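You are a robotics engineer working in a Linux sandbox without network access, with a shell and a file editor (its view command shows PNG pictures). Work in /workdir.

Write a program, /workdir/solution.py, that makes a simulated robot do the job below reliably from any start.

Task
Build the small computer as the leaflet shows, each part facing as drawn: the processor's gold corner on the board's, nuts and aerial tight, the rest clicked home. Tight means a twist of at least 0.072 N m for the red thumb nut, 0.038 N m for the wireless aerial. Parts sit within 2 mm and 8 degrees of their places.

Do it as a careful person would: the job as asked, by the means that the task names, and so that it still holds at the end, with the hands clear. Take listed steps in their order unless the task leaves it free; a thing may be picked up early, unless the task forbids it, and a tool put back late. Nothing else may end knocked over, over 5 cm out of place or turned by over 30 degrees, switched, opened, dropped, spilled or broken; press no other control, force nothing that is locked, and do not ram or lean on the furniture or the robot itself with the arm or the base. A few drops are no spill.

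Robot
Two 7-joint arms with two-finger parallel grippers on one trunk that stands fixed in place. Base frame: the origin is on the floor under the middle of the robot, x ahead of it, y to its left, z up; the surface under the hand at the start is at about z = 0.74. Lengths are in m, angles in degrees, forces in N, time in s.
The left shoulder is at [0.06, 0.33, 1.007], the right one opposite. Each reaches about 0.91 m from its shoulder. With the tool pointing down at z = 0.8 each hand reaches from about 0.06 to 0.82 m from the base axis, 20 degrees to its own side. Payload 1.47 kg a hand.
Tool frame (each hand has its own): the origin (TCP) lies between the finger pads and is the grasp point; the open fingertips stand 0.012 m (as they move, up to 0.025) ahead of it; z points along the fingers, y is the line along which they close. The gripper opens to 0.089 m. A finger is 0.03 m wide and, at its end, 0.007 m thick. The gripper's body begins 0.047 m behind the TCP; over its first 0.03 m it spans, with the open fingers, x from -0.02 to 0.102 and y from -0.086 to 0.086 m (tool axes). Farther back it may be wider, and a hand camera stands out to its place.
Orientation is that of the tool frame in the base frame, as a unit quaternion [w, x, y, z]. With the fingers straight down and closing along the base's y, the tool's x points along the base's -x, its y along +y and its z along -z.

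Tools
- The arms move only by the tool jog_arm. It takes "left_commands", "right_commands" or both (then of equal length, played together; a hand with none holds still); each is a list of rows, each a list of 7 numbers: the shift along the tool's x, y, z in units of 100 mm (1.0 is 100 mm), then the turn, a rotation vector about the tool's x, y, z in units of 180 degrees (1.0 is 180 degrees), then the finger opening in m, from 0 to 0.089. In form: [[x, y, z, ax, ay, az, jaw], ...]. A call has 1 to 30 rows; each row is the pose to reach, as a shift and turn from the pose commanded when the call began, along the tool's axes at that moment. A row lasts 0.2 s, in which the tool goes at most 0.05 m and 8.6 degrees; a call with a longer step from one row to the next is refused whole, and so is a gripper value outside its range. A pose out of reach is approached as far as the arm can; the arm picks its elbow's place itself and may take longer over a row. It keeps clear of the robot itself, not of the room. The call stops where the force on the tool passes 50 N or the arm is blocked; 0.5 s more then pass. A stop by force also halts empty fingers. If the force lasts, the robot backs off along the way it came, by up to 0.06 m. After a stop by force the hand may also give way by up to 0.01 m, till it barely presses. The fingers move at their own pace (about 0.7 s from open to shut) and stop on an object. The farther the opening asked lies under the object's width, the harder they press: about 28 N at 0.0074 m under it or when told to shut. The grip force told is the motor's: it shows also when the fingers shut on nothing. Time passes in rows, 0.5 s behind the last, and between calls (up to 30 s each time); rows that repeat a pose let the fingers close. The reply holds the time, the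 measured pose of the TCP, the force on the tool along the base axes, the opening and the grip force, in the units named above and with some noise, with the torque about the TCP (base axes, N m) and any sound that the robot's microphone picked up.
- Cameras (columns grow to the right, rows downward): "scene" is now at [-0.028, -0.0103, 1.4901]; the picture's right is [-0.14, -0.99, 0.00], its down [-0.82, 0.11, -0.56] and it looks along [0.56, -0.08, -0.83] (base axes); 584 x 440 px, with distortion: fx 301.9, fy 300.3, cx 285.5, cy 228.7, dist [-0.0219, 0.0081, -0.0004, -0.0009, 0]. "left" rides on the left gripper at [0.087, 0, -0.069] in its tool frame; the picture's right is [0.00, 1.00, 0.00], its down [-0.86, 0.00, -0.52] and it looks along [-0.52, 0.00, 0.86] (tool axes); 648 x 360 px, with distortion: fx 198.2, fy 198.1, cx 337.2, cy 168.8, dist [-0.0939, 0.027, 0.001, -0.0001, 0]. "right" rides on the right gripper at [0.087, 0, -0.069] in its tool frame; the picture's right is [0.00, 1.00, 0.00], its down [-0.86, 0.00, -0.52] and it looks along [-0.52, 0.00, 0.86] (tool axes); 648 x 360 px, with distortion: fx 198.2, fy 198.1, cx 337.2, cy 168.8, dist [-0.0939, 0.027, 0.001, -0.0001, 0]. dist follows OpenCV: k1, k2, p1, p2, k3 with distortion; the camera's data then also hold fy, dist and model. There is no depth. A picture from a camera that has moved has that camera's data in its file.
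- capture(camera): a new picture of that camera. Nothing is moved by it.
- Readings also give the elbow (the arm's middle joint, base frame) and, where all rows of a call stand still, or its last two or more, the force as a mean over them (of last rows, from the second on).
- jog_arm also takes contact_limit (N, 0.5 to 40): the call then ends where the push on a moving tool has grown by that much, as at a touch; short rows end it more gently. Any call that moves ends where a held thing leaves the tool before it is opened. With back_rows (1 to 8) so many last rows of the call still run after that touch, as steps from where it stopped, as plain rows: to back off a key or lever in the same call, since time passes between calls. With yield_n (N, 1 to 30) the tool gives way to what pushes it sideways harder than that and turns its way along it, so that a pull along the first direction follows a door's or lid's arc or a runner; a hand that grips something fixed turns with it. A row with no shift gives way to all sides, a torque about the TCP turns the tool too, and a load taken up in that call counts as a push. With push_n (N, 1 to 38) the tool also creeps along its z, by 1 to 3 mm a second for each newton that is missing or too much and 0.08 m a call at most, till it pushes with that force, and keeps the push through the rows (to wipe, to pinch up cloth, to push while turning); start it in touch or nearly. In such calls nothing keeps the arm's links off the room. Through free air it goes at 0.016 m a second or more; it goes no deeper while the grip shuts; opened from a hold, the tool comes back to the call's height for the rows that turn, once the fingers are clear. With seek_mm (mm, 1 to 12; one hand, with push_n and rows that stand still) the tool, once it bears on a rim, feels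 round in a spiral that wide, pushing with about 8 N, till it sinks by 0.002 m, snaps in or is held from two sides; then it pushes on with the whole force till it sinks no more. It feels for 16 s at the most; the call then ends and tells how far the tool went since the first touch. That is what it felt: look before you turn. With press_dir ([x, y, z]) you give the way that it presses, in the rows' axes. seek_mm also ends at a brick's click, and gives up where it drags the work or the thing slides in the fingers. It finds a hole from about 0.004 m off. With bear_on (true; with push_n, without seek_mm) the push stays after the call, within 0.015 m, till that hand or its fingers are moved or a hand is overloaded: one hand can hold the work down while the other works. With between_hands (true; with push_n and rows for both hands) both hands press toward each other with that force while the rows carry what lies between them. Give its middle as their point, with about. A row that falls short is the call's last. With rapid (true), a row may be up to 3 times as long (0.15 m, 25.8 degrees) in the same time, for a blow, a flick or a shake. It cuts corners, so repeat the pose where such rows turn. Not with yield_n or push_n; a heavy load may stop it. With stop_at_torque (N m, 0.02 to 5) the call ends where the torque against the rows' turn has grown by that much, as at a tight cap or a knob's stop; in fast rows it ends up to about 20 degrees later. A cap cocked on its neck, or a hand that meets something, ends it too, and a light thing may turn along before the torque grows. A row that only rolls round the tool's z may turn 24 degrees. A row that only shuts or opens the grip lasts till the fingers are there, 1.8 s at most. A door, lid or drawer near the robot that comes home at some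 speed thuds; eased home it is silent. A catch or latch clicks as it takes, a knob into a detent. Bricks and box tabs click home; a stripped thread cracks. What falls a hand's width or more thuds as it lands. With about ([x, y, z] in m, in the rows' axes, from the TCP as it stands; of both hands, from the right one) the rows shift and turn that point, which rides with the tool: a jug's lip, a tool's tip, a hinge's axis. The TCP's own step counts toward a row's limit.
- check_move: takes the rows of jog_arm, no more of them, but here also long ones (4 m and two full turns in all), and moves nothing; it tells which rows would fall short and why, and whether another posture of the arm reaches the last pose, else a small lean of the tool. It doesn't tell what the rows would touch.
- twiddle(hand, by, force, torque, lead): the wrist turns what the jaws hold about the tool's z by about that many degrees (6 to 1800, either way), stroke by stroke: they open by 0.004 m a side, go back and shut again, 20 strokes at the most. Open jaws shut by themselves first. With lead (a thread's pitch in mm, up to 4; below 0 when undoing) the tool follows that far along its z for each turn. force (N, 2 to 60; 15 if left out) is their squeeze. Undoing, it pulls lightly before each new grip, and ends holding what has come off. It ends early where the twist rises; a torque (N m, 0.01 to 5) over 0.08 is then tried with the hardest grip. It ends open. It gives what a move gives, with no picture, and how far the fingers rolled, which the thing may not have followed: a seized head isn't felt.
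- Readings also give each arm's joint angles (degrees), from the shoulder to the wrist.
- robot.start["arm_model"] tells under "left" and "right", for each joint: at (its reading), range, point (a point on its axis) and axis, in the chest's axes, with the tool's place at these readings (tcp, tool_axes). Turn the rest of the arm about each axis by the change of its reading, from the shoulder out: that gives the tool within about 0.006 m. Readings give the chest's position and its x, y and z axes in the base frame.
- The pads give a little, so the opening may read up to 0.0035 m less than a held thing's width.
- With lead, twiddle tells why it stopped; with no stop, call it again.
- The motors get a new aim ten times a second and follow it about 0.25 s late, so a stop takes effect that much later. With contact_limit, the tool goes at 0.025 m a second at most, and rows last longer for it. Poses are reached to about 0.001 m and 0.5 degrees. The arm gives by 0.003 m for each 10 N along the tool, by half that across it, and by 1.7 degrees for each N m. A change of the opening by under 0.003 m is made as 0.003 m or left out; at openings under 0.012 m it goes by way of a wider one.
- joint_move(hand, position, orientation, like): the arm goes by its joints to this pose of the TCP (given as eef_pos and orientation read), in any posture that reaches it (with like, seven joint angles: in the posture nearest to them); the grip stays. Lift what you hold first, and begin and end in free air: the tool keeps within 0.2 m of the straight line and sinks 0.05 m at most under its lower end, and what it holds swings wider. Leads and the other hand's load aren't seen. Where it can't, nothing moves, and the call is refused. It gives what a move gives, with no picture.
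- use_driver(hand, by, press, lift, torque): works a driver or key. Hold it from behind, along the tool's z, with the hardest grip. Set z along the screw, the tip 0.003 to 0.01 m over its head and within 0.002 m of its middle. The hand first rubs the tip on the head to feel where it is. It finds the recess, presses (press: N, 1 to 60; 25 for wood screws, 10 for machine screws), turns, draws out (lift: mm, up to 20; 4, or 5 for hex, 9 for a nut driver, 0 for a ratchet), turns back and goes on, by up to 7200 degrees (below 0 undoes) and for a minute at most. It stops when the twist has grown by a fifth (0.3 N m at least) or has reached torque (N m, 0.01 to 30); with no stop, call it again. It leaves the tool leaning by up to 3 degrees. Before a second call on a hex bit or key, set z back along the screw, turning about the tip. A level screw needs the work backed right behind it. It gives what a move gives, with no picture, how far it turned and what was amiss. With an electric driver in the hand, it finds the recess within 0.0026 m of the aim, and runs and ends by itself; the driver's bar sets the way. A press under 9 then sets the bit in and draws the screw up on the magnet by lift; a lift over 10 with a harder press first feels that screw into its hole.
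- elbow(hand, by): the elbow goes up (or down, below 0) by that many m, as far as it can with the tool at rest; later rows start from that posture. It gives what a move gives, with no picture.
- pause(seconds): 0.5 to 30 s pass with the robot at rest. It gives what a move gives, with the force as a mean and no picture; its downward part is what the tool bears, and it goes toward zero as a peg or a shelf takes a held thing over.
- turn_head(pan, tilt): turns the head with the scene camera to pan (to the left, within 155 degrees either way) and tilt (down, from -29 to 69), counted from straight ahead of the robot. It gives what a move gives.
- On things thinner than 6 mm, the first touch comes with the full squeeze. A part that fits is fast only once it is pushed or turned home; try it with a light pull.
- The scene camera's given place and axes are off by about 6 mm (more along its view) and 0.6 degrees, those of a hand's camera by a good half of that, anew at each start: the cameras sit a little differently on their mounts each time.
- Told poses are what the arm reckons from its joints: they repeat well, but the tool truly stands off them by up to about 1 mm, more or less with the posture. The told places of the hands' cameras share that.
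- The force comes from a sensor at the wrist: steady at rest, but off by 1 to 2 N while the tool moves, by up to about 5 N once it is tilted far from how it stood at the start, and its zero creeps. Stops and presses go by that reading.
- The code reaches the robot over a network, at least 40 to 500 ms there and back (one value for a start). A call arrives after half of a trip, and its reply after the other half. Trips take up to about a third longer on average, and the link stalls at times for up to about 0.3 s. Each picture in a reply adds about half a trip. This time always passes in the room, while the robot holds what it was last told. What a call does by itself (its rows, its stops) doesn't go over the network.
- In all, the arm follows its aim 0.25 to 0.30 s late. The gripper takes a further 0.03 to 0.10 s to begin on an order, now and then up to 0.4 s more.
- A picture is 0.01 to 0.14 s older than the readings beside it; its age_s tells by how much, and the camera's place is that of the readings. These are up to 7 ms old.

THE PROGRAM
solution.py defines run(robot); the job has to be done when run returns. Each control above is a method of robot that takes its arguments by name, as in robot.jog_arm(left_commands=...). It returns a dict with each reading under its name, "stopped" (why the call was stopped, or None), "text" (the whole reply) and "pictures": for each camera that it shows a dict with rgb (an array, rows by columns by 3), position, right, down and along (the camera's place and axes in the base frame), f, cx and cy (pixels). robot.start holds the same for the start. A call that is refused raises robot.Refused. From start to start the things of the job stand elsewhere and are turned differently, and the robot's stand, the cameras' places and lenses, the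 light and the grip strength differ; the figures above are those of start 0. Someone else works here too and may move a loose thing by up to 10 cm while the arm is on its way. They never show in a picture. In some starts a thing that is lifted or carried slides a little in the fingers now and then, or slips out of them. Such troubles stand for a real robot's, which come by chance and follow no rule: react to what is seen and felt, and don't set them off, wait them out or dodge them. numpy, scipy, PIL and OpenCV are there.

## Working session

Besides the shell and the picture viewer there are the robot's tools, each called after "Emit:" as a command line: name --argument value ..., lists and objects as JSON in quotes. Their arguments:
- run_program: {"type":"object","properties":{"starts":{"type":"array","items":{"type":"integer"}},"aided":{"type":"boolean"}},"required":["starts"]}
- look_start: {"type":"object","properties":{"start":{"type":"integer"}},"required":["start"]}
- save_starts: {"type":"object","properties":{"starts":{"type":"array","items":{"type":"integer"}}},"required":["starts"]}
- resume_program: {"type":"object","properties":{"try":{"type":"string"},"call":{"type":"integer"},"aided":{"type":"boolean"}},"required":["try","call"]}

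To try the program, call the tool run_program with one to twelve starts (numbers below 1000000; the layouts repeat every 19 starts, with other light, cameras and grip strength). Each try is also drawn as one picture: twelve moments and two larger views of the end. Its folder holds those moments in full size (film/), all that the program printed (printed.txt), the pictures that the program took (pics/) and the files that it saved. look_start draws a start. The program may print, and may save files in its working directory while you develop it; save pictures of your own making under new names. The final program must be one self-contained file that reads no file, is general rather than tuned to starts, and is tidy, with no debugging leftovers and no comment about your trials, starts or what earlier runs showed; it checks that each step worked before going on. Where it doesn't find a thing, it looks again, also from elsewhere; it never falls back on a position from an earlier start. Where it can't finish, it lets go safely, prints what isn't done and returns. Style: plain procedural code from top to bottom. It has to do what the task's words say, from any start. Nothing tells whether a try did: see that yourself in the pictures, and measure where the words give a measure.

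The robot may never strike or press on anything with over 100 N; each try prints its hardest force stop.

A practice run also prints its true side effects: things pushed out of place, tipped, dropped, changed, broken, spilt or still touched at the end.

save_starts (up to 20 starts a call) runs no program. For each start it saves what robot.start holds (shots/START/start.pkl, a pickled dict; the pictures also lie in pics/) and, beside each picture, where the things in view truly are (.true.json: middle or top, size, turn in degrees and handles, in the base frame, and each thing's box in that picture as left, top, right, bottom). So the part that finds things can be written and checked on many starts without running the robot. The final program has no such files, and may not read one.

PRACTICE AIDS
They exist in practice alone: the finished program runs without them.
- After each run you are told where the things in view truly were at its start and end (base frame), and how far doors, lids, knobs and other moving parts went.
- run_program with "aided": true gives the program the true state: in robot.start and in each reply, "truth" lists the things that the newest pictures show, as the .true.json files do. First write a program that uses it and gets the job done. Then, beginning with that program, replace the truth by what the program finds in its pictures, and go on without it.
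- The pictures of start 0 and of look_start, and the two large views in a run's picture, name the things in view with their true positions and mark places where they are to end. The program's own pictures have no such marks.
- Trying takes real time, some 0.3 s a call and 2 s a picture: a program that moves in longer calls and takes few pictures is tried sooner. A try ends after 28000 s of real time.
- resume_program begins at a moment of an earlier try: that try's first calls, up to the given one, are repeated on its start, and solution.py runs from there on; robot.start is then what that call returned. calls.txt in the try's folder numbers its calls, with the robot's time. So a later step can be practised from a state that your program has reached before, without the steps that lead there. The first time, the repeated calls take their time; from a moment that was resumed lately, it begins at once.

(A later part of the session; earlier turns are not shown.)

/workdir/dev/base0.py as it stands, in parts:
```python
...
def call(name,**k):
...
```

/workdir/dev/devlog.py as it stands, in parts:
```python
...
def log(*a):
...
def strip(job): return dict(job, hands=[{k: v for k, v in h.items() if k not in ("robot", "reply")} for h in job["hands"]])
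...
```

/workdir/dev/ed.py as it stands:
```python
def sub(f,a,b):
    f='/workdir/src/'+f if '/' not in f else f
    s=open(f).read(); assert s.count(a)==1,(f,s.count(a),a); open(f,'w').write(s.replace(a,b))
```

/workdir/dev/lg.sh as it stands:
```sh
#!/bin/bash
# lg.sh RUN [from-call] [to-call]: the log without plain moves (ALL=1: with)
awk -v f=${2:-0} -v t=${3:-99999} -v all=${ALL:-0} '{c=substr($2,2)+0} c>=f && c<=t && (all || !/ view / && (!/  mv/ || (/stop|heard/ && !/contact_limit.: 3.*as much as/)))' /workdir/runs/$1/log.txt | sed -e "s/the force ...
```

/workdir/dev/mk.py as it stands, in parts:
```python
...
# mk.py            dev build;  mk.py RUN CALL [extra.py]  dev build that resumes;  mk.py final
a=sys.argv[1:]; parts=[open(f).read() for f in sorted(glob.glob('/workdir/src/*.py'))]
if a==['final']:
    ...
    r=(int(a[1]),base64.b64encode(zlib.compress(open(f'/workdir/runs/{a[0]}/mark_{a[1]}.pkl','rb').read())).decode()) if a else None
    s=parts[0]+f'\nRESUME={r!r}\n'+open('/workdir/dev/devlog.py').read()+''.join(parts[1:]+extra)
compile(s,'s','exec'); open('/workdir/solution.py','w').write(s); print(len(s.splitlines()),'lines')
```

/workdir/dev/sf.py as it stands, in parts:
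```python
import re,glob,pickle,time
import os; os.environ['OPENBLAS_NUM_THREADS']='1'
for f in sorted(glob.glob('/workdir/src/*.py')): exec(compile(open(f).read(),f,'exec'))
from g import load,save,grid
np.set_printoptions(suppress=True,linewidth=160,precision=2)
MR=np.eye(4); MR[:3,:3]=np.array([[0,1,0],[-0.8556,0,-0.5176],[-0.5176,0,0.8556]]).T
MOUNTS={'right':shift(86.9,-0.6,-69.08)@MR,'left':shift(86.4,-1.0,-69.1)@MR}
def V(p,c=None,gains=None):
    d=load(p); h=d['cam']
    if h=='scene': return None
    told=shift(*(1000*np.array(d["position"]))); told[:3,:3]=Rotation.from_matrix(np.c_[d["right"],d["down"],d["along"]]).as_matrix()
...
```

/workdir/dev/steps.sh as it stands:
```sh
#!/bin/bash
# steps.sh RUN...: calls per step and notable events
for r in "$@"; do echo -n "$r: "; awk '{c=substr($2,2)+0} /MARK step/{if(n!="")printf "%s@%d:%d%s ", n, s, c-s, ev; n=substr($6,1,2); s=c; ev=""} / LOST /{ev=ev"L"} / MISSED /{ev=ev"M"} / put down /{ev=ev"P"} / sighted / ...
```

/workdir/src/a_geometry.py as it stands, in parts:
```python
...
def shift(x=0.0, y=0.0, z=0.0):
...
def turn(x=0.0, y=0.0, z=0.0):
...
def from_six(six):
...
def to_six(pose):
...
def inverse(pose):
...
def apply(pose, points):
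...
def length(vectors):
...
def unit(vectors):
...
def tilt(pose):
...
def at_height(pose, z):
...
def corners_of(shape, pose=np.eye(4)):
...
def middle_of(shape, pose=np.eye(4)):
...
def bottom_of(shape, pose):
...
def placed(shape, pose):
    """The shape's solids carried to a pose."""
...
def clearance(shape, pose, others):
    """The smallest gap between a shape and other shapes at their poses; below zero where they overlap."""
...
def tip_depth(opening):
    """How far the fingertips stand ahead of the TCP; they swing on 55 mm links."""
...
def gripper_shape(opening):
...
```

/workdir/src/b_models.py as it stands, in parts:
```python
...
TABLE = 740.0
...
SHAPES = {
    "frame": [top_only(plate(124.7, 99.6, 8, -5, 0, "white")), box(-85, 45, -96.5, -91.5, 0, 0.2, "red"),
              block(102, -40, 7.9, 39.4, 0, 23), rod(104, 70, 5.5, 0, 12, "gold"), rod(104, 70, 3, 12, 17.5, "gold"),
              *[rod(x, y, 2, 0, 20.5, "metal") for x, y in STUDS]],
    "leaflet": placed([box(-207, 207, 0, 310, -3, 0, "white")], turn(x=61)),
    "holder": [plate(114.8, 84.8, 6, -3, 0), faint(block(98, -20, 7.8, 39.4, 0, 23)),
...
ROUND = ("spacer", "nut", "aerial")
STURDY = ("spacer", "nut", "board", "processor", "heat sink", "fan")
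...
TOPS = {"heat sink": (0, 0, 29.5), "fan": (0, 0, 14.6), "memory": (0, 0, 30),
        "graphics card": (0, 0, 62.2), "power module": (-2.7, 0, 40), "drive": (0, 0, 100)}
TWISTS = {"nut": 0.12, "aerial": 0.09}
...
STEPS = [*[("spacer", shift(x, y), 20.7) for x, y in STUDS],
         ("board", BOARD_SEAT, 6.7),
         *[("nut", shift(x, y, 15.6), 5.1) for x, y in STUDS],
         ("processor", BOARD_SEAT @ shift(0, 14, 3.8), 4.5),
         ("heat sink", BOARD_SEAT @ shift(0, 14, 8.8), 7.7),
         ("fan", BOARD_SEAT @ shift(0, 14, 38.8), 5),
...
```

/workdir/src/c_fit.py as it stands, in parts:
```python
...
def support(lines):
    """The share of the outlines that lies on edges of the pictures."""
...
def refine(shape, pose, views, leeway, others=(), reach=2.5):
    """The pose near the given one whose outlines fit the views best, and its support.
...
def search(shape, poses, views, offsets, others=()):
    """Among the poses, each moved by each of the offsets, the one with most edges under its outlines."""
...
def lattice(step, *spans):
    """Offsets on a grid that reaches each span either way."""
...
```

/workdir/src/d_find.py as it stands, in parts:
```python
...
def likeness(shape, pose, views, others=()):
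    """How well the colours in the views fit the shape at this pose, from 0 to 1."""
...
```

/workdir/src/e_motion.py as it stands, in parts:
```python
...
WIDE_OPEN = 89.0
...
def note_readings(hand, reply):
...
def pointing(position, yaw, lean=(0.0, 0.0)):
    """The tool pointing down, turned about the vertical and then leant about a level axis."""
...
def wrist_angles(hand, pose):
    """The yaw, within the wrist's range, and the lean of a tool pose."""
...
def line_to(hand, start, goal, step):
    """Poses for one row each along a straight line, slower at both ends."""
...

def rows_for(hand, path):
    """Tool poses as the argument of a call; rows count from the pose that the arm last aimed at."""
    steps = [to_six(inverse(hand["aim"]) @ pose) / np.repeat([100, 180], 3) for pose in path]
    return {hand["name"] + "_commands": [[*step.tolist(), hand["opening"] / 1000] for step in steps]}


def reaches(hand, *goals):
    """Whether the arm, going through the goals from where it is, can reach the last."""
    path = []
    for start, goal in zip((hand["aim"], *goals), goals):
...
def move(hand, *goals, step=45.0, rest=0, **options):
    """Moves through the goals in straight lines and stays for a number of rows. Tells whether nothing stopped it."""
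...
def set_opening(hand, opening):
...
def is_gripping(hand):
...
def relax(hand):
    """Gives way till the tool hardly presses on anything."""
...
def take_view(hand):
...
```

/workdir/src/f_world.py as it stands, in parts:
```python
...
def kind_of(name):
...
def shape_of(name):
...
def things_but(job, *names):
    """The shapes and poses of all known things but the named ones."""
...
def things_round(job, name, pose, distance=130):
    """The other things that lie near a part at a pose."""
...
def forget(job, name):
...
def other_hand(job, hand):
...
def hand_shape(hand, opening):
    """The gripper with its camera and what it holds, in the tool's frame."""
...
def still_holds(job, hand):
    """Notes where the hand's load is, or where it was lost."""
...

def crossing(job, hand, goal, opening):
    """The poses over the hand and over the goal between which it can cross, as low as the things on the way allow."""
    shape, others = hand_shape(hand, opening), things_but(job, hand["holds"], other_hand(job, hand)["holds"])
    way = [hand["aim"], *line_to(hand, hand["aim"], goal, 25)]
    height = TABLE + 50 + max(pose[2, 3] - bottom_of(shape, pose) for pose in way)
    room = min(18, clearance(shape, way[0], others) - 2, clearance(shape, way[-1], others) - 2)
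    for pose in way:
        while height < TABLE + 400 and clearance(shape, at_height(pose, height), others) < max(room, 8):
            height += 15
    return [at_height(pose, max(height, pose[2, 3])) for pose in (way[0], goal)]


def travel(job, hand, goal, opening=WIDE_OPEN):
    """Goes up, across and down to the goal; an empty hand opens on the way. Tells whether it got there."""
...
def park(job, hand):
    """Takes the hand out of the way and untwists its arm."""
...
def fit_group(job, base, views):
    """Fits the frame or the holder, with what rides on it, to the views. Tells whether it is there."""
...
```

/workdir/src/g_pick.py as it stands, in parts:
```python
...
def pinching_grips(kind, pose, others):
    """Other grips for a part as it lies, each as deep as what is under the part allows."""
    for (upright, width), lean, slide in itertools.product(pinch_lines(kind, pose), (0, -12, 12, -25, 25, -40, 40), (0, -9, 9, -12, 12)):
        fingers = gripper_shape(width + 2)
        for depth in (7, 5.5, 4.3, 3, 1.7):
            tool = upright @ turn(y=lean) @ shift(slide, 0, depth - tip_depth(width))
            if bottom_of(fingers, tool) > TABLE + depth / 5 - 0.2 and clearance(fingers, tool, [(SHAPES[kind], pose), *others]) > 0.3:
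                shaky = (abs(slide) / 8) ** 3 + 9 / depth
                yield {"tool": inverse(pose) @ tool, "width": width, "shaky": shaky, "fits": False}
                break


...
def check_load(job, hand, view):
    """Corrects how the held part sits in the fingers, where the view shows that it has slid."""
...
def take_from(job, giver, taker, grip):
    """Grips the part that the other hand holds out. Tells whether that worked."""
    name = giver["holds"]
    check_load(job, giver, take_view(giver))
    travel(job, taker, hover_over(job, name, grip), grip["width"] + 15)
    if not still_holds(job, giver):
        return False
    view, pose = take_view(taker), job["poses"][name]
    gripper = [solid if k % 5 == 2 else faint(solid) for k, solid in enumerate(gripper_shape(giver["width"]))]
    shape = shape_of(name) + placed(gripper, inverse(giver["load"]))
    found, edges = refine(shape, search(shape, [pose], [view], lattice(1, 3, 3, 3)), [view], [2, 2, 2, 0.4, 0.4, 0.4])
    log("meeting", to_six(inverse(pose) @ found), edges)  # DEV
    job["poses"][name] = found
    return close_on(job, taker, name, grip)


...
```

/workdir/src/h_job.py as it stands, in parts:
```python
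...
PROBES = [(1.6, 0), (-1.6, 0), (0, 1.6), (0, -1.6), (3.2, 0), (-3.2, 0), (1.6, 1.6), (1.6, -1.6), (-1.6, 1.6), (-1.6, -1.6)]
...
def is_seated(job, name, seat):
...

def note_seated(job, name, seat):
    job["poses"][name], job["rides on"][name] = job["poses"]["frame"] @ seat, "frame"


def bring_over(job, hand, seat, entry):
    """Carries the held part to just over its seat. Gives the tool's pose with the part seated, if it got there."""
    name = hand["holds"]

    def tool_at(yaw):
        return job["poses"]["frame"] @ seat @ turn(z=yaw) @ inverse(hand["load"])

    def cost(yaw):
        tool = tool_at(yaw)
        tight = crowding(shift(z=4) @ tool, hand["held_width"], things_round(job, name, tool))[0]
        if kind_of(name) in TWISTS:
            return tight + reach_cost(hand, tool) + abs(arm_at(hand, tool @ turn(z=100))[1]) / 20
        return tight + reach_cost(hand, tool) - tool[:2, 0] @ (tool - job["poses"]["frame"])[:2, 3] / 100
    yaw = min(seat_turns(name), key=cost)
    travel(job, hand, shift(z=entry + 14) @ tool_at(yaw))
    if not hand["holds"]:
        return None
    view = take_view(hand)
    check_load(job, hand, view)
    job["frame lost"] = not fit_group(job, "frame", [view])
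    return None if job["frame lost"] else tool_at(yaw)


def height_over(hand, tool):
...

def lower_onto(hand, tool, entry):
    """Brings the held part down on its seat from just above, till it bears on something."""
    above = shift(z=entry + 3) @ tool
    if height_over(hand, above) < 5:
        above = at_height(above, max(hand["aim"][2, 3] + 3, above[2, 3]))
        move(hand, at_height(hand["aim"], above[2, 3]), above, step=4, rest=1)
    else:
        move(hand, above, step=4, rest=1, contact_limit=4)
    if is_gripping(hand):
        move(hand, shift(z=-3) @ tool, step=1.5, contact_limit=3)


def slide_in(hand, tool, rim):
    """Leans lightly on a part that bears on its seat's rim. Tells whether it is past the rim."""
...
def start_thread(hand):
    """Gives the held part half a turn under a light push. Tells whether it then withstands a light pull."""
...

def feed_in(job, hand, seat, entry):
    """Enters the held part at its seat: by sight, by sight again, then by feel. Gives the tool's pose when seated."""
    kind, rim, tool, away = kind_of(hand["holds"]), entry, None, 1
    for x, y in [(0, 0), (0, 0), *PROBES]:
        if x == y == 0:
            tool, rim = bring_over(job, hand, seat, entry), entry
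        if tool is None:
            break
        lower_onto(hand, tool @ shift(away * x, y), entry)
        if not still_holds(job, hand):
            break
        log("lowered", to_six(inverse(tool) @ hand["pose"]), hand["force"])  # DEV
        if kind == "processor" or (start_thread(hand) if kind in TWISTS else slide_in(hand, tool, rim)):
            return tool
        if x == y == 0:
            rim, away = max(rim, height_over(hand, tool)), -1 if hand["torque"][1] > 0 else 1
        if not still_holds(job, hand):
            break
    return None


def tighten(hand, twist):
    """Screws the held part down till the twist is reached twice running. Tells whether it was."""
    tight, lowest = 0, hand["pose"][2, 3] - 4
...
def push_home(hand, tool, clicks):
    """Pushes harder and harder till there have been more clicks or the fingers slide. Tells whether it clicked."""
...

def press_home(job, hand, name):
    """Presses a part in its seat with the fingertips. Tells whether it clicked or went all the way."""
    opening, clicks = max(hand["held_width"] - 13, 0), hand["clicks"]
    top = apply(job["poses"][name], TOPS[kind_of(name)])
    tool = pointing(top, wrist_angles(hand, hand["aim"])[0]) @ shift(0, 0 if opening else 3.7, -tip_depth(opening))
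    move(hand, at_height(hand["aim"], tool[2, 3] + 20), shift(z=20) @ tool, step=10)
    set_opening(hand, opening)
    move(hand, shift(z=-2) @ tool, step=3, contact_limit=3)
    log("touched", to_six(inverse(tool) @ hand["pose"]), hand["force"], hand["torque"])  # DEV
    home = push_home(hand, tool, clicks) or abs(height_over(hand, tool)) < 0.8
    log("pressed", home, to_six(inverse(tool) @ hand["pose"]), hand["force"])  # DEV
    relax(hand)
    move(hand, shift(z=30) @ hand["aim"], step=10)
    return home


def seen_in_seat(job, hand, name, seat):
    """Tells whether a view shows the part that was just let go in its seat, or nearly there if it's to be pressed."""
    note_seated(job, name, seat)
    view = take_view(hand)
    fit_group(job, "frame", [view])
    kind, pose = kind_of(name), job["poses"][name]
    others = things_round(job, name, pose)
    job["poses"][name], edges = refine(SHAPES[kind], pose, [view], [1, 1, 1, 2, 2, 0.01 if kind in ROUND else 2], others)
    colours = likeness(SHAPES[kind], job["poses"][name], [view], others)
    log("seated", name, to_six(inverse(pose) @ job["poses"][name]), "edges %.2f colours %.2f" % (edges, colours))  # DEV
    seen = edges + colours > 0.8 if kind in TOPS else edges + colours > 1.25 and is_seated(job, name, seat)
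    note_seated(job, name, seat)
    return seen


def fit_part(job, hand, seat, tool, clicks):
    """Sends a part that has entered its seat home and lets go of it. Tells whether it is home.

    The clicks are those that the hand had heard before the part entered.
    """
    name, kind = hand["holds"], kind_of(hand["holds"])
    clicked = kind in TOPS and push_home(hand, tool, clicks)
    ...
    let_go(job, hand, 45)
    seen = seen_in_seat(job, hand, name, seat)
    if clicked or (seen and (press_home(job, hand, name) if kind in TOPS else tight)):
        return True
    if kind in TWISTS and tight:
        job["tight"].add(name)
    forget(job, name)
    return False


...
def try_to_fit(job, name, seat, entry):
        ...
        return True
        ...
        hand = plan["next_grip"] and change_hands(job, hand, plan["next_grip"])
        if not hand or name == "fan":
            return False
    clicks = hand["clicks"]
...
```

```bash
cd /workdir && cat > /tmp/e.py <<'EOF'
import sys,re; sys.path.insert(0,'/workdir/dev')
from ed import sub
def func(f,name,new):
    p='/workdir/src/'+f; s=open(p).read()
    m=re.search(r'^def %s\(.*?(?=^\n\n(def |# ---|@|[A-Z_]+ =)|\Z)'%name,s,re.S|re.M); assert m,name
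    open(p,'w').write(s[:m.start()]+(new.strip('\n')+'\n' if new else '')+s[m.end()+(0 if new else 2):])
open('/workdir/dev/ed.py','a').write('''import re
def func(f,name,new):
    p='/workdir/src/'+f; s=open(p).read()
    m=re.search(r'^def %s\\(.*?(?=^\\n\\n(def |# ---|@|[A-Z_]+ =)|\\Z)'%name,s,re.S|re.M); assert m,name
    open(p,'w').write(s[:m.start()]+(new.strip('\\n')+'\\n' if new else '')+s[m.end()+(0 if new else 2):])
''')
func('e_motion.py','rows_for','''
def rows_for(hand, path):
    """Tool poses as the argument of a call. Rows count from the pose last aimed at, and turn on past half a turn."""
    steps = np.array([to_six(inverse(hand["aim"]) @ pose) / np.repeat([100, 180], 3) for pose in path])
    for before, step in zip(steps, steps[1:]):
        if length(step[3:] - before[3:]) > 1:
            step[3:] -= 2 * unit(step[3:])
    return {hand["name"] + "_commands": [[*step, hand["opening"] / 1000] for step in steps.tolist()]}
''')
func('f_world.py','crossing','''
def crossing(job, hand, goal, opening):
    """The poses over the hand and over the goal between which it can cross, as low as the things on the way allow."""
    shape, others = hand_shape(hand, opening), things_but(job, hand["holds"], other_hand(job, hand)["holds"])
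    way = [hand["aim"], *line_to(hand, hand["aim"], goal, 25)]
    height = TABLE
    if length(to_six(inverse(at_height(way[0], 0)) @ at_height(goal, 0))) > 4:
        height += 50 + max(pose[2, 3] - bottom_of(shape, pose) for pose in way)
        for pose in way:
            while height < TABLE + 400 and clearance(shape, at_height(pose, height), others) < 25:
                height += 10
    return [at_height(pose, max(height, pose[2, 3])) for pose in (way[0], goal)]
''')
sub('g_pick.py','shaky = (abs(slide) / 8) ** 3 + 9 / depth','shaky = (abs(slide) / 9) ** 3 + 9 / depth + (slide / depth) ** 2 / 2')
func('g_pick.py','check_load','''
def slip_in(view, hand, tool, others=()):
    """How the part that a hand at a tool pose holds has slid about its pads, as a view shows, and the support."""
    name, pads = hand["holds"], shift(z=tip_depth(hand["width"]) - 8)
    shape, start = placed(shape_of(name), inverse(pads) @ hand["load"]), tool @ pads
    leeway = [2, 1, 3, 2, 3, 1] if name == "board" else [2, 0.3, 3, 0.3, 3, 0.3]
    pitches = np.arange(-6, 7) * min(150 / length(corners_of(shape)).max(), 4)
    found, edges = refine(shape, start, [view], leeway, others)
    far = search(shape, [start @ turn(y=pitch) for pitch in pitches], [view], lattice(1, 9, 0, 10) @ tool[:3, :3].T, others)
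    far, far_edges = refine(shape, far, [view], leeway, others, 1.5)
    log("load", name, to_six(inverse(start) @ found), "edges %.2f" % edges, to_six(inverse(start) @ far), "edges %.2f" % far_edges)  # DEV
    if far_edges > edges + 0.1:
        found, edges = far, far_edges
    return to_six(inverse(start) @ found), edges


def note_slip(job, hand, slip):
    pads = shift(z=tip_depth(hand["width"]) - 8)
    hand["load"] = pads @ from_six(slip) @ inverse(pads) @ hand["load"]
    job["poses"][hand["holds"]] = hand["pose"] @ hand["load"]


def inspect_load(job, hand):
    """Shows the held part to the other hand's camera and notes how it sits. Tells whether it can be fitted so.

    It is shown from two opposite sides, so that the errors of the arms cancel.
    """
    looker, side, others = other_hand(job, hand), hand["side"], things_but(job, hand["holds"])
    depth = middle_of(shape_of(hand["holds"]), hand["load"])[2]
    shown = [pointing([400, 0, TABLE + depth + 90], side * yaw) for yaw in (15, 195)]
    looking = pointing([400, -side * 130, TABLE + 110], 90 * side) @ turn(y=-30)
    while min(*[clearance(hand_shape(hand, 0), tool, others) for tool in shown],
              clearance(hand_shape(looker, WIDE_OPEN), looking, others)) < 30:
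        *shown, looking = (shift(z=10) @ tool for tool in (*shown, looking))
    fits = []
    for tool in shown:
        if travel(job, hand, tool) and travel(job, looker, looking) and still_holds(job, hand):
            fits.append(slip_in(take_view(looker), hand, hand["pose"], [(gripper_shape(hand["width"]), hand["pose"])]))
    park(job, looker)
    if len(fits) < 2 or not still_holds(job, hand):
        return False
    (slip, edges), (other_slip, other_edges) = fits
    log("inspected", (slip + other_slip) / 2, slip - other_slip)  # DEV
    if min(edges, other_edges) < 0.35 or length(slip - other_slip) > 8:
        return False
    note_slip(job, hand, (slip + other_slip) / 2)
    return tilt(hand["load"]) > 165
''')
sub('g_pick.py','''    check_load(job, giver, take_view(giver))
''','''    view = take_view(giver)
    note_slip(job, giver, slip_in(view, giver, view["tool"])[0])
''')
sub('h_job.py','''    check_load(job, hand, view)
    job["frame lost"] = not fit_group(job, "frame", [view])
    return None if job["frame lost"] else tool_at(yaw)''','''    if name == "board":
        note_slip(job, hand, slip_in(view, hand, view["tool"])[0])
    if kind_of(name) in ("spacer", "nut"):
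        slip, edges = slip_in(view, hand, view["tool"])
        if edges < 0.6 or abs(slip[0]) > 3:
            return None
    job["frame lost"] = not fit_group(job, "frame", [view])
    return None if job["frame lost"] else tool_at(yaw)''')
func('h_job.py','lower_onto','''
def lower_onto(hand, tool, entry):
    """Brings the held part down on its seat from just above, till it bears on something."""
    if height_over(hand, tool) < entry + 8:
        above = at_height(tool, max(hand["pose"][2, 3], tool[2, 3] + entry) + 4)
        move(hand, at_height(hand["aim"], above[2, 3]), above, step=4, rest=1)
    elif not move(hand, shift(z=entry + 3) @ tool, step=4, rest=1, contact_limit=4):
        return
    if is_gripping(hand):
        move(hand, shift(z=-3) @ tool, step=1.5, contact_limit=3)
''')
func('h_job.py','feed_in','''
def feed_in(job, hand, seat, entry):
    """Enters the held part at its seat: by sight, by sight again, then by feel. Gives the tool's pose when seated."""
    kind, rim, tool, away = kind_of(hand["holds"]), entry, None, 1
    for attempt, (x, y) in enumerate([(0, 0), (0, 0), *PROBES]):
        if attempt == 1 and kind in (*TOPS, "aerial") and not inspect_load(job, hand):
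            break
        if attempt < 2:
            tool = bring_over(job, hand, seat, entry)
        if tool is None:
            break
        lower_onto(hand, tool @ shift(away * x, y), entry)
        if not still_holds(job, hand):
            break
        log("lowered", to_six(inverse(tool) @ hand["pose"]), hand["force"])  # DEV
        if kind == "processor" or (start_thread(hand) if kind in TWISTS else slide_in(hand, tool, rim)):
            return tool
        if not still_holds(job, hand) or (attempt > 0 and height_over(hand, tool) > entry + 4):
            break
        if attempt == 1:
            rim, away = max(rim, height_over(hand, tool)), -1 if hand["torque"][1] > 0 else 1
    return None
''')
func('h_job.py','press_home','''
def press_home(job, hand, name):
    """Presses a part in its seat with the fingertips. Tells whether it clicked or went all the way."""
    opening, clicks = max(hand["held_width"] - 13, 0), hand["clicks"]
    top = apply(job["poses"][name], TOPS[kind_of(name)])
    tool = pointing(top, wrist_angles(hand, hand["aim"])[0]) @ shift(0, 0 if opening else 3.7, -tip_depth(opening))
    move(hand, at_height(hand["aim"], tool[2, 3] + 30), shift(z=30) @ tool, step=10)
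    set_opening(hand, opening)
    touched = not move(hand, shift(z=-3) @ tool, step=3, contact_limit=3) and height_over(hand, tool) < 8
    log("touched", to_six(inverse(tool) @ hand["pose"]), hand["force"], hand["torque"])  # DEV
    home = touched and (push_home(hand, tool, clicks) or abs(height_over(hand, tool)) < 0.8)
    log("pressed", home, to_six(inverse(tool) @ hand["pose"]), hand["force"])  # DEV
    relax(hand)
    move(hand, shift(z=30) @ hand["aim"], step=10)
    return home
''')
func('h_job.py','seen_in_seat','''
def seen_in_seat(job, name, seat, view):
    """Tells whether the view shows a part in its seat."""
    kind, pose = kind_of(name), job["poses"][name]
    others = things_round(job, name, pose)
    job["poses"][name], edges = refine(SHAPES[kind], pose, [view], [1, 1, 1, 2, 2, 0.01 if kind in ROUND else 2], others)
    colours = likeness(SHAPES[kind], job["poses"][name], [view], others)
    log("seated", name, to_six(inverse(pose) @ job["poses"][name]), "edges %.2f colours %.2f" % (edges, colours))  # DEV
    seen = edges + colours > 1.15 and is_seated(job, name, seat)
    note_seated(job, name, seat)
    return seen
''')
sub('h_job.py','''    seen = seen_in_seat(job, hand, name, seat)
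    if clicked or (seen and (press_home(job, hand, name) if kind in TOPS else tight)):
        return True
''','''    note_seated(job, name, seat)
    view = take_view(hand)
    fit_group(job, "frame", [view])
    if (clicked or press_home(job, hand, name)) if kind in TOPS else (tight and seen_in_seat(job, name, seat, view)):
        return True
''')
sub('h_job.py','''        if not hand or name == "fan":
            return False''','''        if not hand or kind in STURDY or not inspect_load(job, hand):
            return False''')
EOF
python3 /tmp/e.py && cat > dev/p3.py <<'EOF'
from sf import *
import sf,sys
sf.log=print
for r,n in [('024_start7',31),('024_start1',30),('024_start5',30)]:
    for f in sorted(glob.glob('/workdir/runs/%s/snap_*board*'%r)):
        v=V(f); d=v['d']
        if d['holds']: slip_in(v,{'holds':d['holds'],'load':d['load'],'width':v['opening']},v['tool'])
EOF
cd dev; python3 p3.py; cd ..; python3 dev/mk.py
```

```text
load board [ 0.53 -0.46  0.19  0.64 -1.84 -0.17] edges 0.30 [ 0.2   0.44  1.43  4.33 -0.08  0.03] edges 0.71
load board [0.13 0.16 0.18 0.18 0.09 0.  ] edges 0.83 [0.13 0.16 0.18 0.18 0.09 0.  ] edges 0.83
load board [ 0.27  0.28 -0.09  0.05 -0.19 -0.05] edges 0.89 [ 0.27  0.27 -0.09  0.05 -0.19 -0.05] edges 0.89
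1963 lines
```

```bash
cd /workdir && python3 - <<'EOF'
import sys; sys.path.insert(0,'/workdir/dev')
from ed import *
sub('g_pick.py','''    leeway = [2, 1, 3, 2, 3, 1] if name == "board" else [2, 0.3, 3, 0.3, 3, 0.3]
    pitches = np.arange(-6, 7) * min(150 / length(corners_of(shape)).max(), 4)
    found, edges = refine(shape, start, [view], leeway, others)
    far = search(shape, [start @ turn(y=pitch) for pitch in pitches], [view], lattice(1, 9, 0, 10) @ tool[:3, :3].T, others)
''','''    leeway, tilts = [2, 0.3, 3, 0.3, 3, 0.3], lattice(3, 0, 18)
    if name == "board":
        leeway, tilts = [2, 1, 3, 3, 3, 1], np.r_[lattice(1.5, 9, 0), lattice(1.5, 0, 9)]
    found, edges = refine(shape, start, [view], leeway, others)
    slides = lattice(1, 9, 0, 10) @ tool[:3, :3].T
    far = search(shape, [start @ turn(*angles) for angles in tilts], [view], slides, others)
''')
EOF
cat > dev/x5.py <<'EOF'

# practice injector: opens the fingers on the way (drop) or grips off the believed place (slide)
_rng = None; _done = set(); _lift, _close_on = lift, close_on
def _R(job):
    global _rng
    if _rng is None: _rng = np.random.default_rng(int(abs(job["hands"][0]["robot"].start["left_eef_pos"][0]) * 1e4) + int(abs(job["poses"]["frame"][0, 3])) + SALT)
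    return _rng
def close_on(job, hand, name, grip):
    if kind_of(name) in SLIDE and ("s", name) not in _done and grip["fits"] and not other_hand(job, hand)["holds"]:
        _done.add(("s", name)); r = _R(job); big = kind_of(name) in TOPS or name == "aerial"
        off = shift(r.uniform(-2, 2), 0, -r.uniform(2, 5)) @ shift(z=15) @ turn(y=r.uniform(-5, 5) * big) @ shift(z=-15)
        log("INJECT slide", name, to_six(inverse(shift(z=-15) @ off @ shift(z=15))))
        ok = _close_on(job, hand, name, dict(grip, tool=grip["tool"] @ off))
        if ok: hand["load"] = hand["load"] @ grip["tool"] @ off @ inverse(grip["tool"])
        return ok
    return _close_on(job, hand, name, grip)
def lift(job, hand):
    name = hand["holds"]; ok = _lift(job, hand)
    if ok and name in DROP and name not in _done:
        _done.add(name); r = _R(job)
        if r.random() < P_DROP:
            seat = job["poses"]["frame"] @ next(s for k, s, _ in STEPS if k == kind_of(name))
            goal = shift(*(seat - hand["pose"] @ hand["load"])[:3, 3] + [0, 0, 20]) @ hand["aim"]
            a, b = crossing(job, hand, goal, 0); share = r.uniform(-0.4, 0.9)
            log("INJECT drop", name, "%.2f" % share)
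            if share > -0.2: move(hand, a)
            path = line_to(hand, a, shift(*(b - a)[:3, 3] * share) @ a, 25) if share > 0 else [hand["aim"]]
            rows = rows_for(hand, (path + path[-1:])[:29])
            for row in list(rows.values())[0][-2:]: row[6] = min(hand["width"] + 7, 89) / 1000
            note_readings(hand, hand["robot"].jog_arm(**rows)); move(hand, shift(z=45) @ hand["aim"]) if not hand.update(holds=None, opening=hand["width"]) else 0
            job["poses"][name] = hand["pose"] @ hand["load"]; forget(job, name)
            return False
    return ok
EOF
cat > dev/xa.py <<'EOF'

SKIP=(6,7,8); SALT=0; P_DROP=0; DROP=(); SLIDE=("spacer","nut","heat sink","fan","memory","power module","aerial","drive")
EOF
python3 dev/mk.py dev/xa.py dev/x5.py
```

```text
2000 lines
```

Emit:
run_program --starts '[3,13,15,16]' --aided true

```text
start 3: the program ran to its end; ended at 1612 s after 711 calls; force stops 0; side effects: none; picture: runs/025_start3/film.png
truly, at the start (base frame, m): open computer frame middle [0.397, -0.014, 0.757], turned -90.0 degrees; blue mainboard middle [0.432, 0.23, 0.781], turned -90.0 degrees; new processor middle [0.272, -0.205, 0.756], turned -90.0 degrees; black spacer middle [0.561, 0.177, 0.747], turned -7.0 degrees; black spacer middle [0.55, 0.265, 0.747], turned -28.0 degrees; black spacer middle [0.212, 0.322, 0.747], turned -24.0 degrees; black spacer middle [0.359, 0.326, 0.747], turned 170.0 degrees; red thumb nut middle [0.228, 0.139, 0.746], turned 35.0 degrees; red thumb nut middle [0.536, 0.09, 0.746], turned 162.0 degrees; red thumb nut middle [0.255, -0.001, 0.746], turned 160.0 degrees; red thumb nut middle [0.197, 0.095, 0.746], turned -98.0 degrees; short memory module middle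 [0.363, -0.235, 0.761], turned -90.0 degrees; short memory module middle [0.409, -0.235, 0.761], turned -90.0 degrees; finned heat sink middle [0.26, -0.366, 0.757], turned -69.0 degrees; small cooling fan middle [0.344, -0.505, 0.747], turned 76.0 degrees; yellow power module middle [0.475, -0.215, 0.764], turned -90.0 degrees
truly, at the end (base frame, m): open computer frame middle [0.397, -0.014, 0.757], turned -90.0 degrees; blue mainboard middle [0.397, 0.006, 0.782], turned -90.0 degrees; black spacer middle [0.32, -0.07, 0.759], turned -93.0 degrees; black spacer middle [0.32, 0.083, 0.759], turned 76.0 degrees; black spacer middle [0.475, 0.083, 0.759], turned 20.0 degrees; red thumb nut middle [0.228, 0.139, 0.746], turned 35.0 degrees; red thumb nut middle [0.321, 0.084, 0.774], turned -111.0 degrees; red thumb nut middle [0.255, -0.001, 0.746], turned 160.0 degrees; red thumb nut middle [0.197, 0.095, 0.746], turned -98.0 degrees; short memory module middle [0.357, 0.006, 0.785], turned -90.0 degrees; short memory module middle [0.333, 0.006, 0.785], turned -90.0 degrees; finned heat sink middle [0.411, 0.006, 0.794], turned -90.0 degrees; small cooling fan middle [0.411, 0.006, 0.814], turned -90.0 degrees; yellow power module middle [0.397, -0.058, 0.79], turned -91.0 degrees; red graphics card middle [0.401, 0.065, 0.805], turned -90.0 degrees; slim system drive middle [0.453, -0.155, 0.762], turned -90.0 degrees
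Not done: drive

start 13: the program ran to its end; ended at 1396 s after 612 calls; force stops 0; side effects: none; picture: runs/025_start13/film.png
truly, at the start (base frame, m): open computer frame middle [0.504, 0.023, 0.757], turned 28.0 degrees; blue mainboard middle [0.532, 0.28, 0.781], turned -90.0 degrees; new processor middle [0.372, -0.155, 0.756], turned -90.0 degrees; black spacer middle [0.311, 0.305, 0.747], turned 50.0 degrees; black spacer middle [0.313, 0.144, 0.747], turned -157.0 degrees; black spacer middle [0.399, 0.286, 0.747], turned -44.0 degrees; black spacer middle [0.318, 0.216, 0.747], turned 152.0 degrees; red thumb nut middle [0.322, 0.253, 0.746], turned -103.0 degrees; red thumb nut middle [0.384, 0.344, 0.746], turned 178.0 degrees; red thumb nut middle [0.361, 0.248, 0.746], turned 60.0 degrees; red thumb nut middle [0.414, 0.2, 0.746], turned -14.0 degrees; short memory module middle [0.463, -0.185, 0.761], turned -90.0 degrees; short memory module middle [0.509, -0.185, 0.761], turned -90.0 degrees; finned heat sink middle [0.361, -0.275, 0.757], turned -41.0 degrees; small cooling fan middle [0.512, -0.423, 0.747], turned 50.0 degrees; yellow power module middle [0.575, -0.165, 0.764], turned -90.0 degrees
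truly, at the end (base frame, m): open computer frame middle [0.503, 0.023, 0.757], turned 28.0 degrees; blue mainboard middle [0.486, 0.015, 0.782], turned 28.0 degrees; black spacer middle [0.382, 0.046, 0.759], turned -136.0 degrees; black spacer middle [0.453, -0.089, 0.759], turned 171.0 degrees; black spacer middle [0.518, 0.118, 0.759], turned -1.0 degrees; red thumb nut middle [0.322, 0.253, 0.746], turned -103.0 degrees; red thumb nut middle [0.453, -0.09, 0.774], turned -172.0 degrees; red thumb nut middle [0.361, 0.248, 0.746], turned 60.0 degrees; red thumb nut middle [0.414, 0.2, 0.746], turned -14.0 degrees; short memory module middle [0.505, -0.021, 0.785], turned 28.0 degrees; short memory module middle [0.516, -0.042, 0.785], turned 28.0 degrees; finned heat sink middle [0.479, 0.027, 0.794], turned 28.0 degrees; small cooling fan middle [0.479, 0.027, 0.814], turned 28.0 degrees; yellow power module middle [0.543, 0.044, 0.79], turned 28.0 degrees; red graphics card middle [0.432, -0.01, 0.805], turned 28.0 degrees; slim system drive middle [0.612, 0.036, 0.805], turned 28.0 degrees
The computer is built.

start 15: the program ran to its end; ended at 1220 s after 493 calls; force stops 0; side effects: none; picture: runs/025_start15/film.png
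truly, at the start (base frame, m): open computer frame middle [0.344, 0.015, 0.757], turned -179.0 degrees; blue mainboard middle [0.432, 0.23, 0.781], turned -90.0 degrees; new processor middle [0.272, -0.205, 0.756], turned -90.0 degrees; black spacer middle [0.58, 0.097, 0.747], turned 35.0 degrees; black spacer middle [0.315, 0.268, 0.747], turned -117.0 degrees; black spacer middle [0.27, 0.199, 0.747], turned -169.0 degrees; black spacer middle [0.237, 0.32, 0.747], turned -130.0 degrees; red thumb nut middle [0.523, -0.008, 0.746], turned -57.0 degrees; red thumb nut middle [0.308, 0.417, 0.746], turned 92.0 degrees; red thumb nut middle [0.237, 0.244, 0.746], turned 94.0 degrees; red thumb nut middle [0.259, 0.388, 0.746], turned -91.0 degrees; short memory module middle [0.363, -0.235, 0.761], turned -90.0 degrees; short memory module middle [0.409, -0.235, 0.761], turned -90.0 degrees; finned heat sink middle [0.532, -0.107, 0.757], turned -74.0 degrees; small cooling fan middle [0.259, -0.493, 0.747], turned -51.0 degrees; yellow power module middle [0.475, -0.215, 0.764], turned -90.0 degrees
truly, at the end (base frame, m): open computer frame middle [0.343, 0.015, 0.757], turned -178.0 degrees; blue mainboard middle [0.363, 0.016, 0.782], turned -178.0 degrees; black spacer middle [0.284, 0.091, 0.759], turned -63.0 degrees; black spacer middle [0.443, -0.058, 0.759], turned -136.0 degrees; black spacer middle [0.437, 0.096, 0.759], turned -127.0 degrees; black spacer middle [0.289, -0.063, 0.759], turned 73.0 degrees; red thumb nut middle [0.437, 0.096, 0.774], turned 17.0 degrees; red thumb nut middle [0.308, 0.417, 0.746], turned 92.0 degrees; red thumb nut middle [0.237, 0.244, 0.746], turned 94.0 degrees; red thumb nut middle [0.259, 0.388, 0.746],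 turned -91.0 degrees; short memory module middle [0.361, 0.056, 0.785], turned -178.0 degrees; short memory module middle [0.36, 0.08, 0.785], turned -178.0 degrees; finned heat sink middle [0.363, 0.002, 0.794], turned 2.0 degrees; small cooling fan middle [0.363, 0.002, 0.814], turned -178.0 degrees; yellow power module middle [0.299, 0.014, 0.79], turned -178.0 degrees; red graphics card middle [0.422, 0.015, 0.805], turned -178.0 degrees
The computer is built.

start 16: the program ran to its end; ended at 1501 s after 603 calls; force stops 0; side effects: none; picture: runs/025_start16/film.png
truly, at the start (base frame, m): open computer frame middle [0.489, -0.002, 0.757], turned -172.0 degrees; blue mainboard middle [0.482, 0.28, 0.781], turned -90.0 degrees; new processor middle [0.322, -0.155, 0.756], turned -90.0 degrees; black spacer middle [0.301, 0.053, 0.747], turned -167.0 degrees; black spacer middle [0.288, -0.092, 0.747], turned 49.0 degrees; black spacer middle [0.621, 0.181, 0.747], turned 139.0 degrees; black spacer middle [0.375, 0.427, 0.747], turned -105.0 degrees; red thumb nut middle [0.317, 0.244, 0.746], turned 31.0 degrees; red thumb nut middle [0.361, 0.235, 0.746], turned -114.0 degrees; red thumb nut middle [0.446, 0.159, 0.746], turned 136.0 degrees; red thumb nut middle [0.254, 0.132, 0.746], turned -91.0 degrees; short memory module middle [0.413, -0.185, 0.761], turned -90.0 degrees; short memory module middle [0.459, -0.185, 0.761], turned -90.0 degrees; finned heat sink middle [0.36, -0.233, 0.757], turned 82.0 degrees; small cooling fan middle [0.365, -0.358, 0.747], turned -170.0 degrees; yellow power module middle [0.525, -0.165, 0.764], turned -90.0 degrees
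truly, at the end (base frame, m): open computer frame middle [0.488, -0.001, 0.757], turned -172.0 degrees; blue mainboard middle [0.508, 0.001, 0.782], turned -172.0 degrees; black spacer middle [0.574, 0.089, 0.759], turned -86.0 degrees; black spacer middle [0.422, 0.067, 0.759], turned -162.0 degrees; black spacer middle [0.443, -0.086, 0.759], turned 62.0 degrees; red thumb nut middle [0.574, 0.088, 0.774], turned 109.0 degrees; red thumb nut middle [0.361, 0.235, 0.746], turned -114.0 degrees; red thumb nut middle [0.446, 0.159, 0.746], turned 136.0 degrees; red thumb nut middle [0.254, 0.132, 0.746], turned -91.0 degrees; short memory module middle [0.503, 0.041, 0.785], turned -172.0 degrees; short memory module middle [0.499, 0.065, 0.785], turned -172.0 degrees; finned heat sink middle [0.51, -0.012, 0.794], turned -172.0 degrees; small cooling fan middle [0.51, -0.012, 0.814], turned -172.0 degrees; yellow power module middle [0.445, -0.008, 0.79], turned -172.0 degrees; red graphics card middle [0.567, 0.006, 0.805], turned -172.0 degrees; slim system drive middle [0.382, 0.024, 0.805], turned -172.0 degrees
The computer is built.
```

```bash
cd /workdir; sed -i 's|/ pressed /{ev=ev"p"}|/ pressed /{ev=ev"p"} / inspected /{ev=ev"i"} /INJECT drop/{ev=ev"D"} / meeting /{ev=ev"H"}|' dev/steps.sh; dev/steps.sh 025_start{3,13,15,16}; for r in 3 13 15 16; do W=110 dev/lg.sh 025_start$r | grep "INJECT slide [^sn]\|inspected" | sed 's/^c[0-9]* //; s/INJECT slide //; s/inspected/  ->/; s/ -\?0\.0\?\([] ]\)/ 0\1/g' | tr '\n' ' ' | sed 's/\] \([a-z]\)/]\n\1/g'; echo; done | sort
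```

```text
025_start3: sp@42:18 sp@60:22ff sp@82:101cssssMsMsMsf sp@183:86LssssPsf bo@269:21 nu@290:25 pr@315:16 he@331:39fif fa@370:41fif me@411:39fif me@450:38fif gr@488:45Hif po@533:25 ae@558:43i dr@601:110Lsssssssss
025_start13: sp@42:56sssf sp@98:24fff sp@122:57ffPsf sp@179:61fffPsf bo@240:16 nu@256:25 pr@281:16 he@297:25 fa@322:41fif me@363:43fif me@406:42fif gr@448:45Hif po@493:38fif ae@531:43i dr@574:38fif
025_start15: sp@44:18 sp@62:20 sp@82:19 sp@101:28ffff bo@129:17 nu@146:25 pr@171:17 he@188:39fif fa@227:43fif me@270:39fif me@309:39fif gr@348:43Hif po@391:37fif ae@428:24 dr@452:41fif
025_start16: sp@42:18 sp@60:17 sp@77:48Psf sp@125:50Psf bo@175:17 nu@192:27 pr@219:17 he@236:38fif fa@274:76Psfif me@350:43fif me@393:41fif gr@434:42Hif po@476:41fif ae@517:46i dr@563:40fif
aerial [-0.0 0 4.5 0 0.2 0]
aerial [-1.8 0 4.2 0 -1.3 0]   -> [-1.9 0 5.7 0 -0.7 0] [-0.2 0 -2.5 0 -0.0 0]
aerial [0.0 0 2.4 0 -3.2 0]   -> [-1.1 0 3.2 0 -2.0 0] [0.1 0 -0.6 0 0.7 0]
aerial [1.1 0 4.9 0 -4.1 0]   -> [0.2 0 7.4 0 -2.9 0] [0.2 0 -0.4 0 -0.3 0]
drive [-0.9 0 3.7 0 4.0 0] 
drive [-1.5 0 2.6 0 3.8 0]   -> [-2.2 0 3.4 -0.1 3.7 0.1] [-0.1 -0.3 -0.6 0 0.2 0] 
drive [0.1 0 2.0 0 -2.6 0]   -> [-0.7 0 2.8 0 -2.5 0] [-1.2 -0.2 -0.9 0 -0.1 0] 
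drive [0.2 0 4.0 0 -0.8 0]   -> [-1.7 0 4.5 0 -0.7 0.1] [-0.1 -0.3 -0.8 0.1 -0.2 0] 
fan [-0.8 0 2.4 0 -4.6 0]   -> [-1.3 0 2.2 0 -3.5 0] [-0.8 0 -0.1 0 0.5 0]
fan [-1.0 0 2.8 0 -3.6 0]   -> [-0.0 0 3.6 0 -3.5 0] [0.4 0 0.2 0 -0.7 0]
fan [-1.1 0 3.4 0 4.7 0]   -> [-1.6 0 3.1 0 4.7 0] [0.0 0 -0.4 0 0.1 0]
fan [-1.3 0 2.0 0 -0.4 0]   -> [-1.0 0 2.2 0 -0.3 0] [-0.7 0 -0.4 0 0.5 0]
heat sink [0.2 0 2.6 0 -4.9 0]
heat sink [0.7 0 2.2 0 1.7 0]   -> [0.8 0 1.6 0 1.6 0] [-1.1 0 0.5 0 0.3 0]
heat sink [0.7 0 2.7 0 3.4 0]   -> [0.5 0 1.5 0 3.6 0] [-1.0 0 -1.1 0 0.0 0]
heat sink [1.4 0 4.8 0 0.5 0]   -> [1.8 0 3.8 0 0.6 0] [-0.9 0 0.1 0 -1.6 0]
memory 1 [-0.8 0 4.3 0 1.3 0]   -> [-0.6 0 5.3 0 1.2 0] [-1.4 0 0.0 0 -0.0 0]
memory 1 [-1.6 0 3.0 0 -3.5 0]   -> [-2.0 0 3.4 0 -3.4 0] [0.1 -0.1 -0.1 0 -0.3 0]
memory 1 [1.1 0 4.9 0 2.1 0]   -> [1.0 0 9.2 0 1.1 0] [-0.9 -0.1 0.1 0 -0. 0]
memory 1 [1.7 0 3.2 0 3.0 0]   -> [1.8 0 3.5 0 2.8 0] [-0.9 0 -0.2 0 -0.1 0]
memory 2 [-2.0 0 4.6 0 -2.3 0]   -> [-2.0 0 5.1 0 -2.4 0] [-1.0 0 -0.4 0 -0.0 0]   -> [-0.0 0 -1.1 0 0.5 0] [1.8 0.2 0.2 -0.1 0.1 0]
memory 2 [0.0 0 2.6 0 -3.8 0]   -> [-0.1 0 7.0 0 -3.2 0] [-0.3 -0.1 0.1 0 0.0 0]   -> [-0.1 0 -1.0 0 0.2 0.1] [-1.2 0.1 0 -0.1 0 0.0]
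memory 2 [0.5 0 4.7 0 1.4 0]   -> [0.7 0 9.0 0 0.2 0] [-0.5 -0.1 -0.3 0 -0.1 0]   -> [-0.6 0 1.0 0 -0.0 0] [-0.7 0 0.1 0 -0.0 0]
memory 2 [1.6 0 3.6 0 -1.2 0]   -> [1.5 0 3.9 0 -1.3 0] [-0.8 0 -0.1 0 -0.2 0]   -> [-0.5 0 -0.2 0 0.1 0] [-0.2 0.1 0.2 -0.1 -0.3 0]
power module [-0.3 0 4.6 0 -3.7 0]   -> [-0.9 0 5.0 0 -3.5 0] [-0.9 0 -0.2 0 1.7 0]
power module [-0.3 0 4.7 0 -0.1 0]   -> [-0.7 0 4.3 0 -1.3 0] [-0.6 0 -0.3 0 -0.4 0]
power module [-0.8 0 3.7 0 -0.0 0]
power module [-1.9 0 3.7 0 -4.4 0]   -> [-2.4 0 3.8 0 -4.0 0] [-0.6 0 0.2 0 0.7 0]
```

```bash
cd /workdir; F='cand \| lowered\|pulled\| mv \|group\| spot \|calibr'; W=135 dev/lg.sh 025_start3 83 269 | grep -v "$F"; W=135 dev/lg.sh 025_start3 602 | grep -v "$F"; grep -h " view " runs/025_start3/log.txt | awk '{c=substr($2,2)+0} (c>85&&c<135)||(c>601&&c<650){printf "%s:%s ",$2,$4}'
```

```text
c84 check right hand would fall short: row 8, 9 (row 8: the arm would meet the robots body; short by 0.0 m and 0.0 degrees; no clear po
c84 plan spacer 3 left cost 14.4 13 23.0 [163.1 3.4 11.4] [4.3 -1.3 28.1] set down
c88 fit spacer 3 [6.8 -4.3 -0.0 -0. -0. 0.] e0.0 c0.00
c97 sighted spacer 3 25 1.3 [187.1 310.4 772.9] tilt 122
c97 sighted spacer 3 50 1.4 [178.5 367.6 744.9] tilt 90
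c97 sighted spacer 3 100 3.5 [247.6 260.2 747.0] tilt 179
c108 sighted spacer 3 25 3.7 [247.7 260.2 747.1] tilt 0
c108 plan spacer 3 left cost 2.1 13 23.0 [161.2 0. 0.] [0. -0. 27.1] fits
c113 fit spacer 3 [-0.4 0.1 -0.0 0. 0. 0.] e0.9 c0.99
c113 INJECT slide spacer 3 [1.3 0. 2.8 0. 0. 0.]
c114 MISSED spacer 3 [-2.2 0.2 28.5 -0.1 -0.1 -0.2]
c127 sighted spacer 3 25 3.7 [247.7 260.2 747.2] tilt 1
c127 plan spacer 3 left cost 2.7 13 23.0 [102.1 0. 0.] [-0. -0. 27.1] fits
c132 fit spacer 3 [-0.2 0.3 -0.0 0. -0. -0.] e0.9 c0.99
c133 MISSED spacer 3 [-0.3 -0.3 29.5 0.0 0.0 -0.0]
c147 sighted spacer 3 25 3.7 [247.7 260.1 747.2] tilt 1
c147 plan spacer 3 left cost 2.7 13 23.0 [221.5 -0. 0.] [0. 0. 27.1] fits
c152 fit spacer 3 [-0.4 -0.1 -0.0 -0. 0. -0.] e0.9 c0.99
c153 MISSED spacer 3 [-0.7 -0.3 30.6 0.2 0.0 -0.1]
c166 sighted spacer 3 25 3.7 [247.8 260.1 747.0] tilt 0
c166 plan spacer 3 left cost 3.2 13 23.0 [39.0 0. -0.] [0. -0. 27.1] fits
c171 fit spacer 3 [0.2 0.1 -0.0 0. -0. -0.] e0.9 c0.98
c173 closed spacer 3 12.4 13 [0.4 -0.1 -0.0 -0.2 -0.0 -0.0] [-0.2 0.0 -0.3]
c178 load spacer 3 [-0.7 -0. 1.0 0. -0.5 -0.] e0.9 [-1.9 0. 1.9 -0. 2.9 0.] edges 0.90
c180 fed [0.1 0.2 -0.2 0.0 0.0 0.1] [-0.3 -0.2 -0.7] [-0.0 0.0 -0.]
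c180 home False True [0.1 0.2 -0.2 0.0 0.0 0.1] [-0.3 -0.2 -0.7]
c183 seated spacer 3 [0.4 0.1 -0.4 -0.1 0.3 0.] e0.8 c0.93
c183 MARK step 3 spacer
c183 plan spacer 4 left cost 7.8 13 23.0 [90. -0. 0.] [0. 9. 27.1] fits
c188 fit spacer 4 [-0.5 0.5 -0.0 0. 0. 0.] e0.8 c0.98
c188 INJECT slide spacer 4 [1.7 0. 3.0 0. 0. 0.]
c190 closed spacer 4 12.8 13 [-0.0 -0.3 0.3 0.1 0. 0.1] [-0.1 0.2 -0.4]
c194 LOST spacer 4
c202 sighted spacer 4 25 1.4 [429.0 151.4 745.4] tilt 63
c202 sighted spacer 4 50 1.6 [406.2 149.9 747.7] tilt 36
c202 sighted spacer 4 100 2.7 [410.9 221.8 773.0] tilt 177
c217 sighted spacer 4 25 3.1 [410.7 221.5 773.6] tilt 0
c217 plan spacer 4 left cost 19.5 13 23.0 [172.2 -1.8 -11.8] [4.3 0.8 28.7] set down
c222 fit spacer 4 [3.9 -0.8 -0.0 -0. 0. -0.] e0.4 c0.87
c222 plan spacer 4 left cost 19.1 13 23.0 [172.2 -0.1 0.0] [-0.1 -0.0 29.9] set down
c227 fit spacer 4 [0.5 0.2 -0.0 -0. 0. -0.] e0.5 c0.86
c229 closed spacer 4 12.8 13 [0.0 -0.3 0.6 0.1 -0.2 -0.0] [-0.5 1.4 -3.8]
c231 put down spacer 4 cost 1.1 [270.0 209.9 770.6] [150. 0. 0.]
c252 sighted spacer 4 25 3.8 [266.5 211.9 747.3] tilt 1
c252 plan spacer 4 left cost 0.5 13 23.0 [145.4 0. 0.] [0. -0. 27.1] fits
c257 fit spacer 4 [-0.2 0.4 -0.0 0. 0. -0.] e0.9 c0.98
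c259 closed spacer 4 12.8 13 [0.1 0.1 0.2 -0.1 0.0 -0.0] [-0.1 -0.1 -0.]
c264 load spacer 4 [-0.5 -0.0 0.5 0. -0.4 -0.] e0.9 [-0.9 -0.0 0.9 0. -0.1 0.] edges 0.90
c266 fed [0.1 -0.1 0.1 0.0 0.2 -0.1] [-0.5 -0.0 -0.7] [-0.0 0.0 0.0]
c266 home False True [0.1 -0.1 0.1 0.0 0.2 -0.1] [-0.5 -0.0 -0.7]
c269 seated spacer 4 [-0.0 0.3 -0.3 -0.2 -0.0 0.] e0.8 c0.93
c269 MARK step 4 board
c269 plan board left cost 1.7 31.2 41.2 [89.8 -0.0 0.0] [0. -52. 25.1] fits
c606 INJECT slide drive [-0.9 0. 3.7 0. 4.0 0.]
c608 closed drive 6.8 7 [0.1 -0.1 -0.4 -0.2 -0.3 0.0] [-0.2 0.6 -0.8]
c612 LOST drive
c620 sighted drive 25 3.3 [453.5 -155.1 763.2] tilt 90
c632 sighted drive 25 3.5 [453.3 -154.6 763.5] tilt 91
c643 sighted drive 25 3.4 [453.3 -154.6 763.5] tilt 91
c654 sighted drive 25 3.4 [453.3 -154.6 763.6] tilt 91
c665 sighted drive 25 3.4 [453.5 -154.5 763.7] tilt 91
c676 sighted drive 25 3.4 [453.4 -154.7 763.5] tilt 91
c687 sighted drive 25 3.4 [453.4 -154.8 763.5] tilt 90
c698 sighted drive 25 3.4 [453.2 -154.8 763.7] tilt 90
c709 sighted drive 25 3.4 [453.2 -154.7 763.4] tilt 90
c88:25 c91:26 c93:27 c95:28 c97:29 c99:30 c102:31 c105:32 c108:33 c113:34 c118:35 c121:36 c124:37 c127:38 c132:39 c606:120 c614:121 c616:122 c618:123 c620:124 c623:125 c626:126 c629:127 c632:128 c634:129 c637:130 c640:131 c643:132 c645:133 c648:134 
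```

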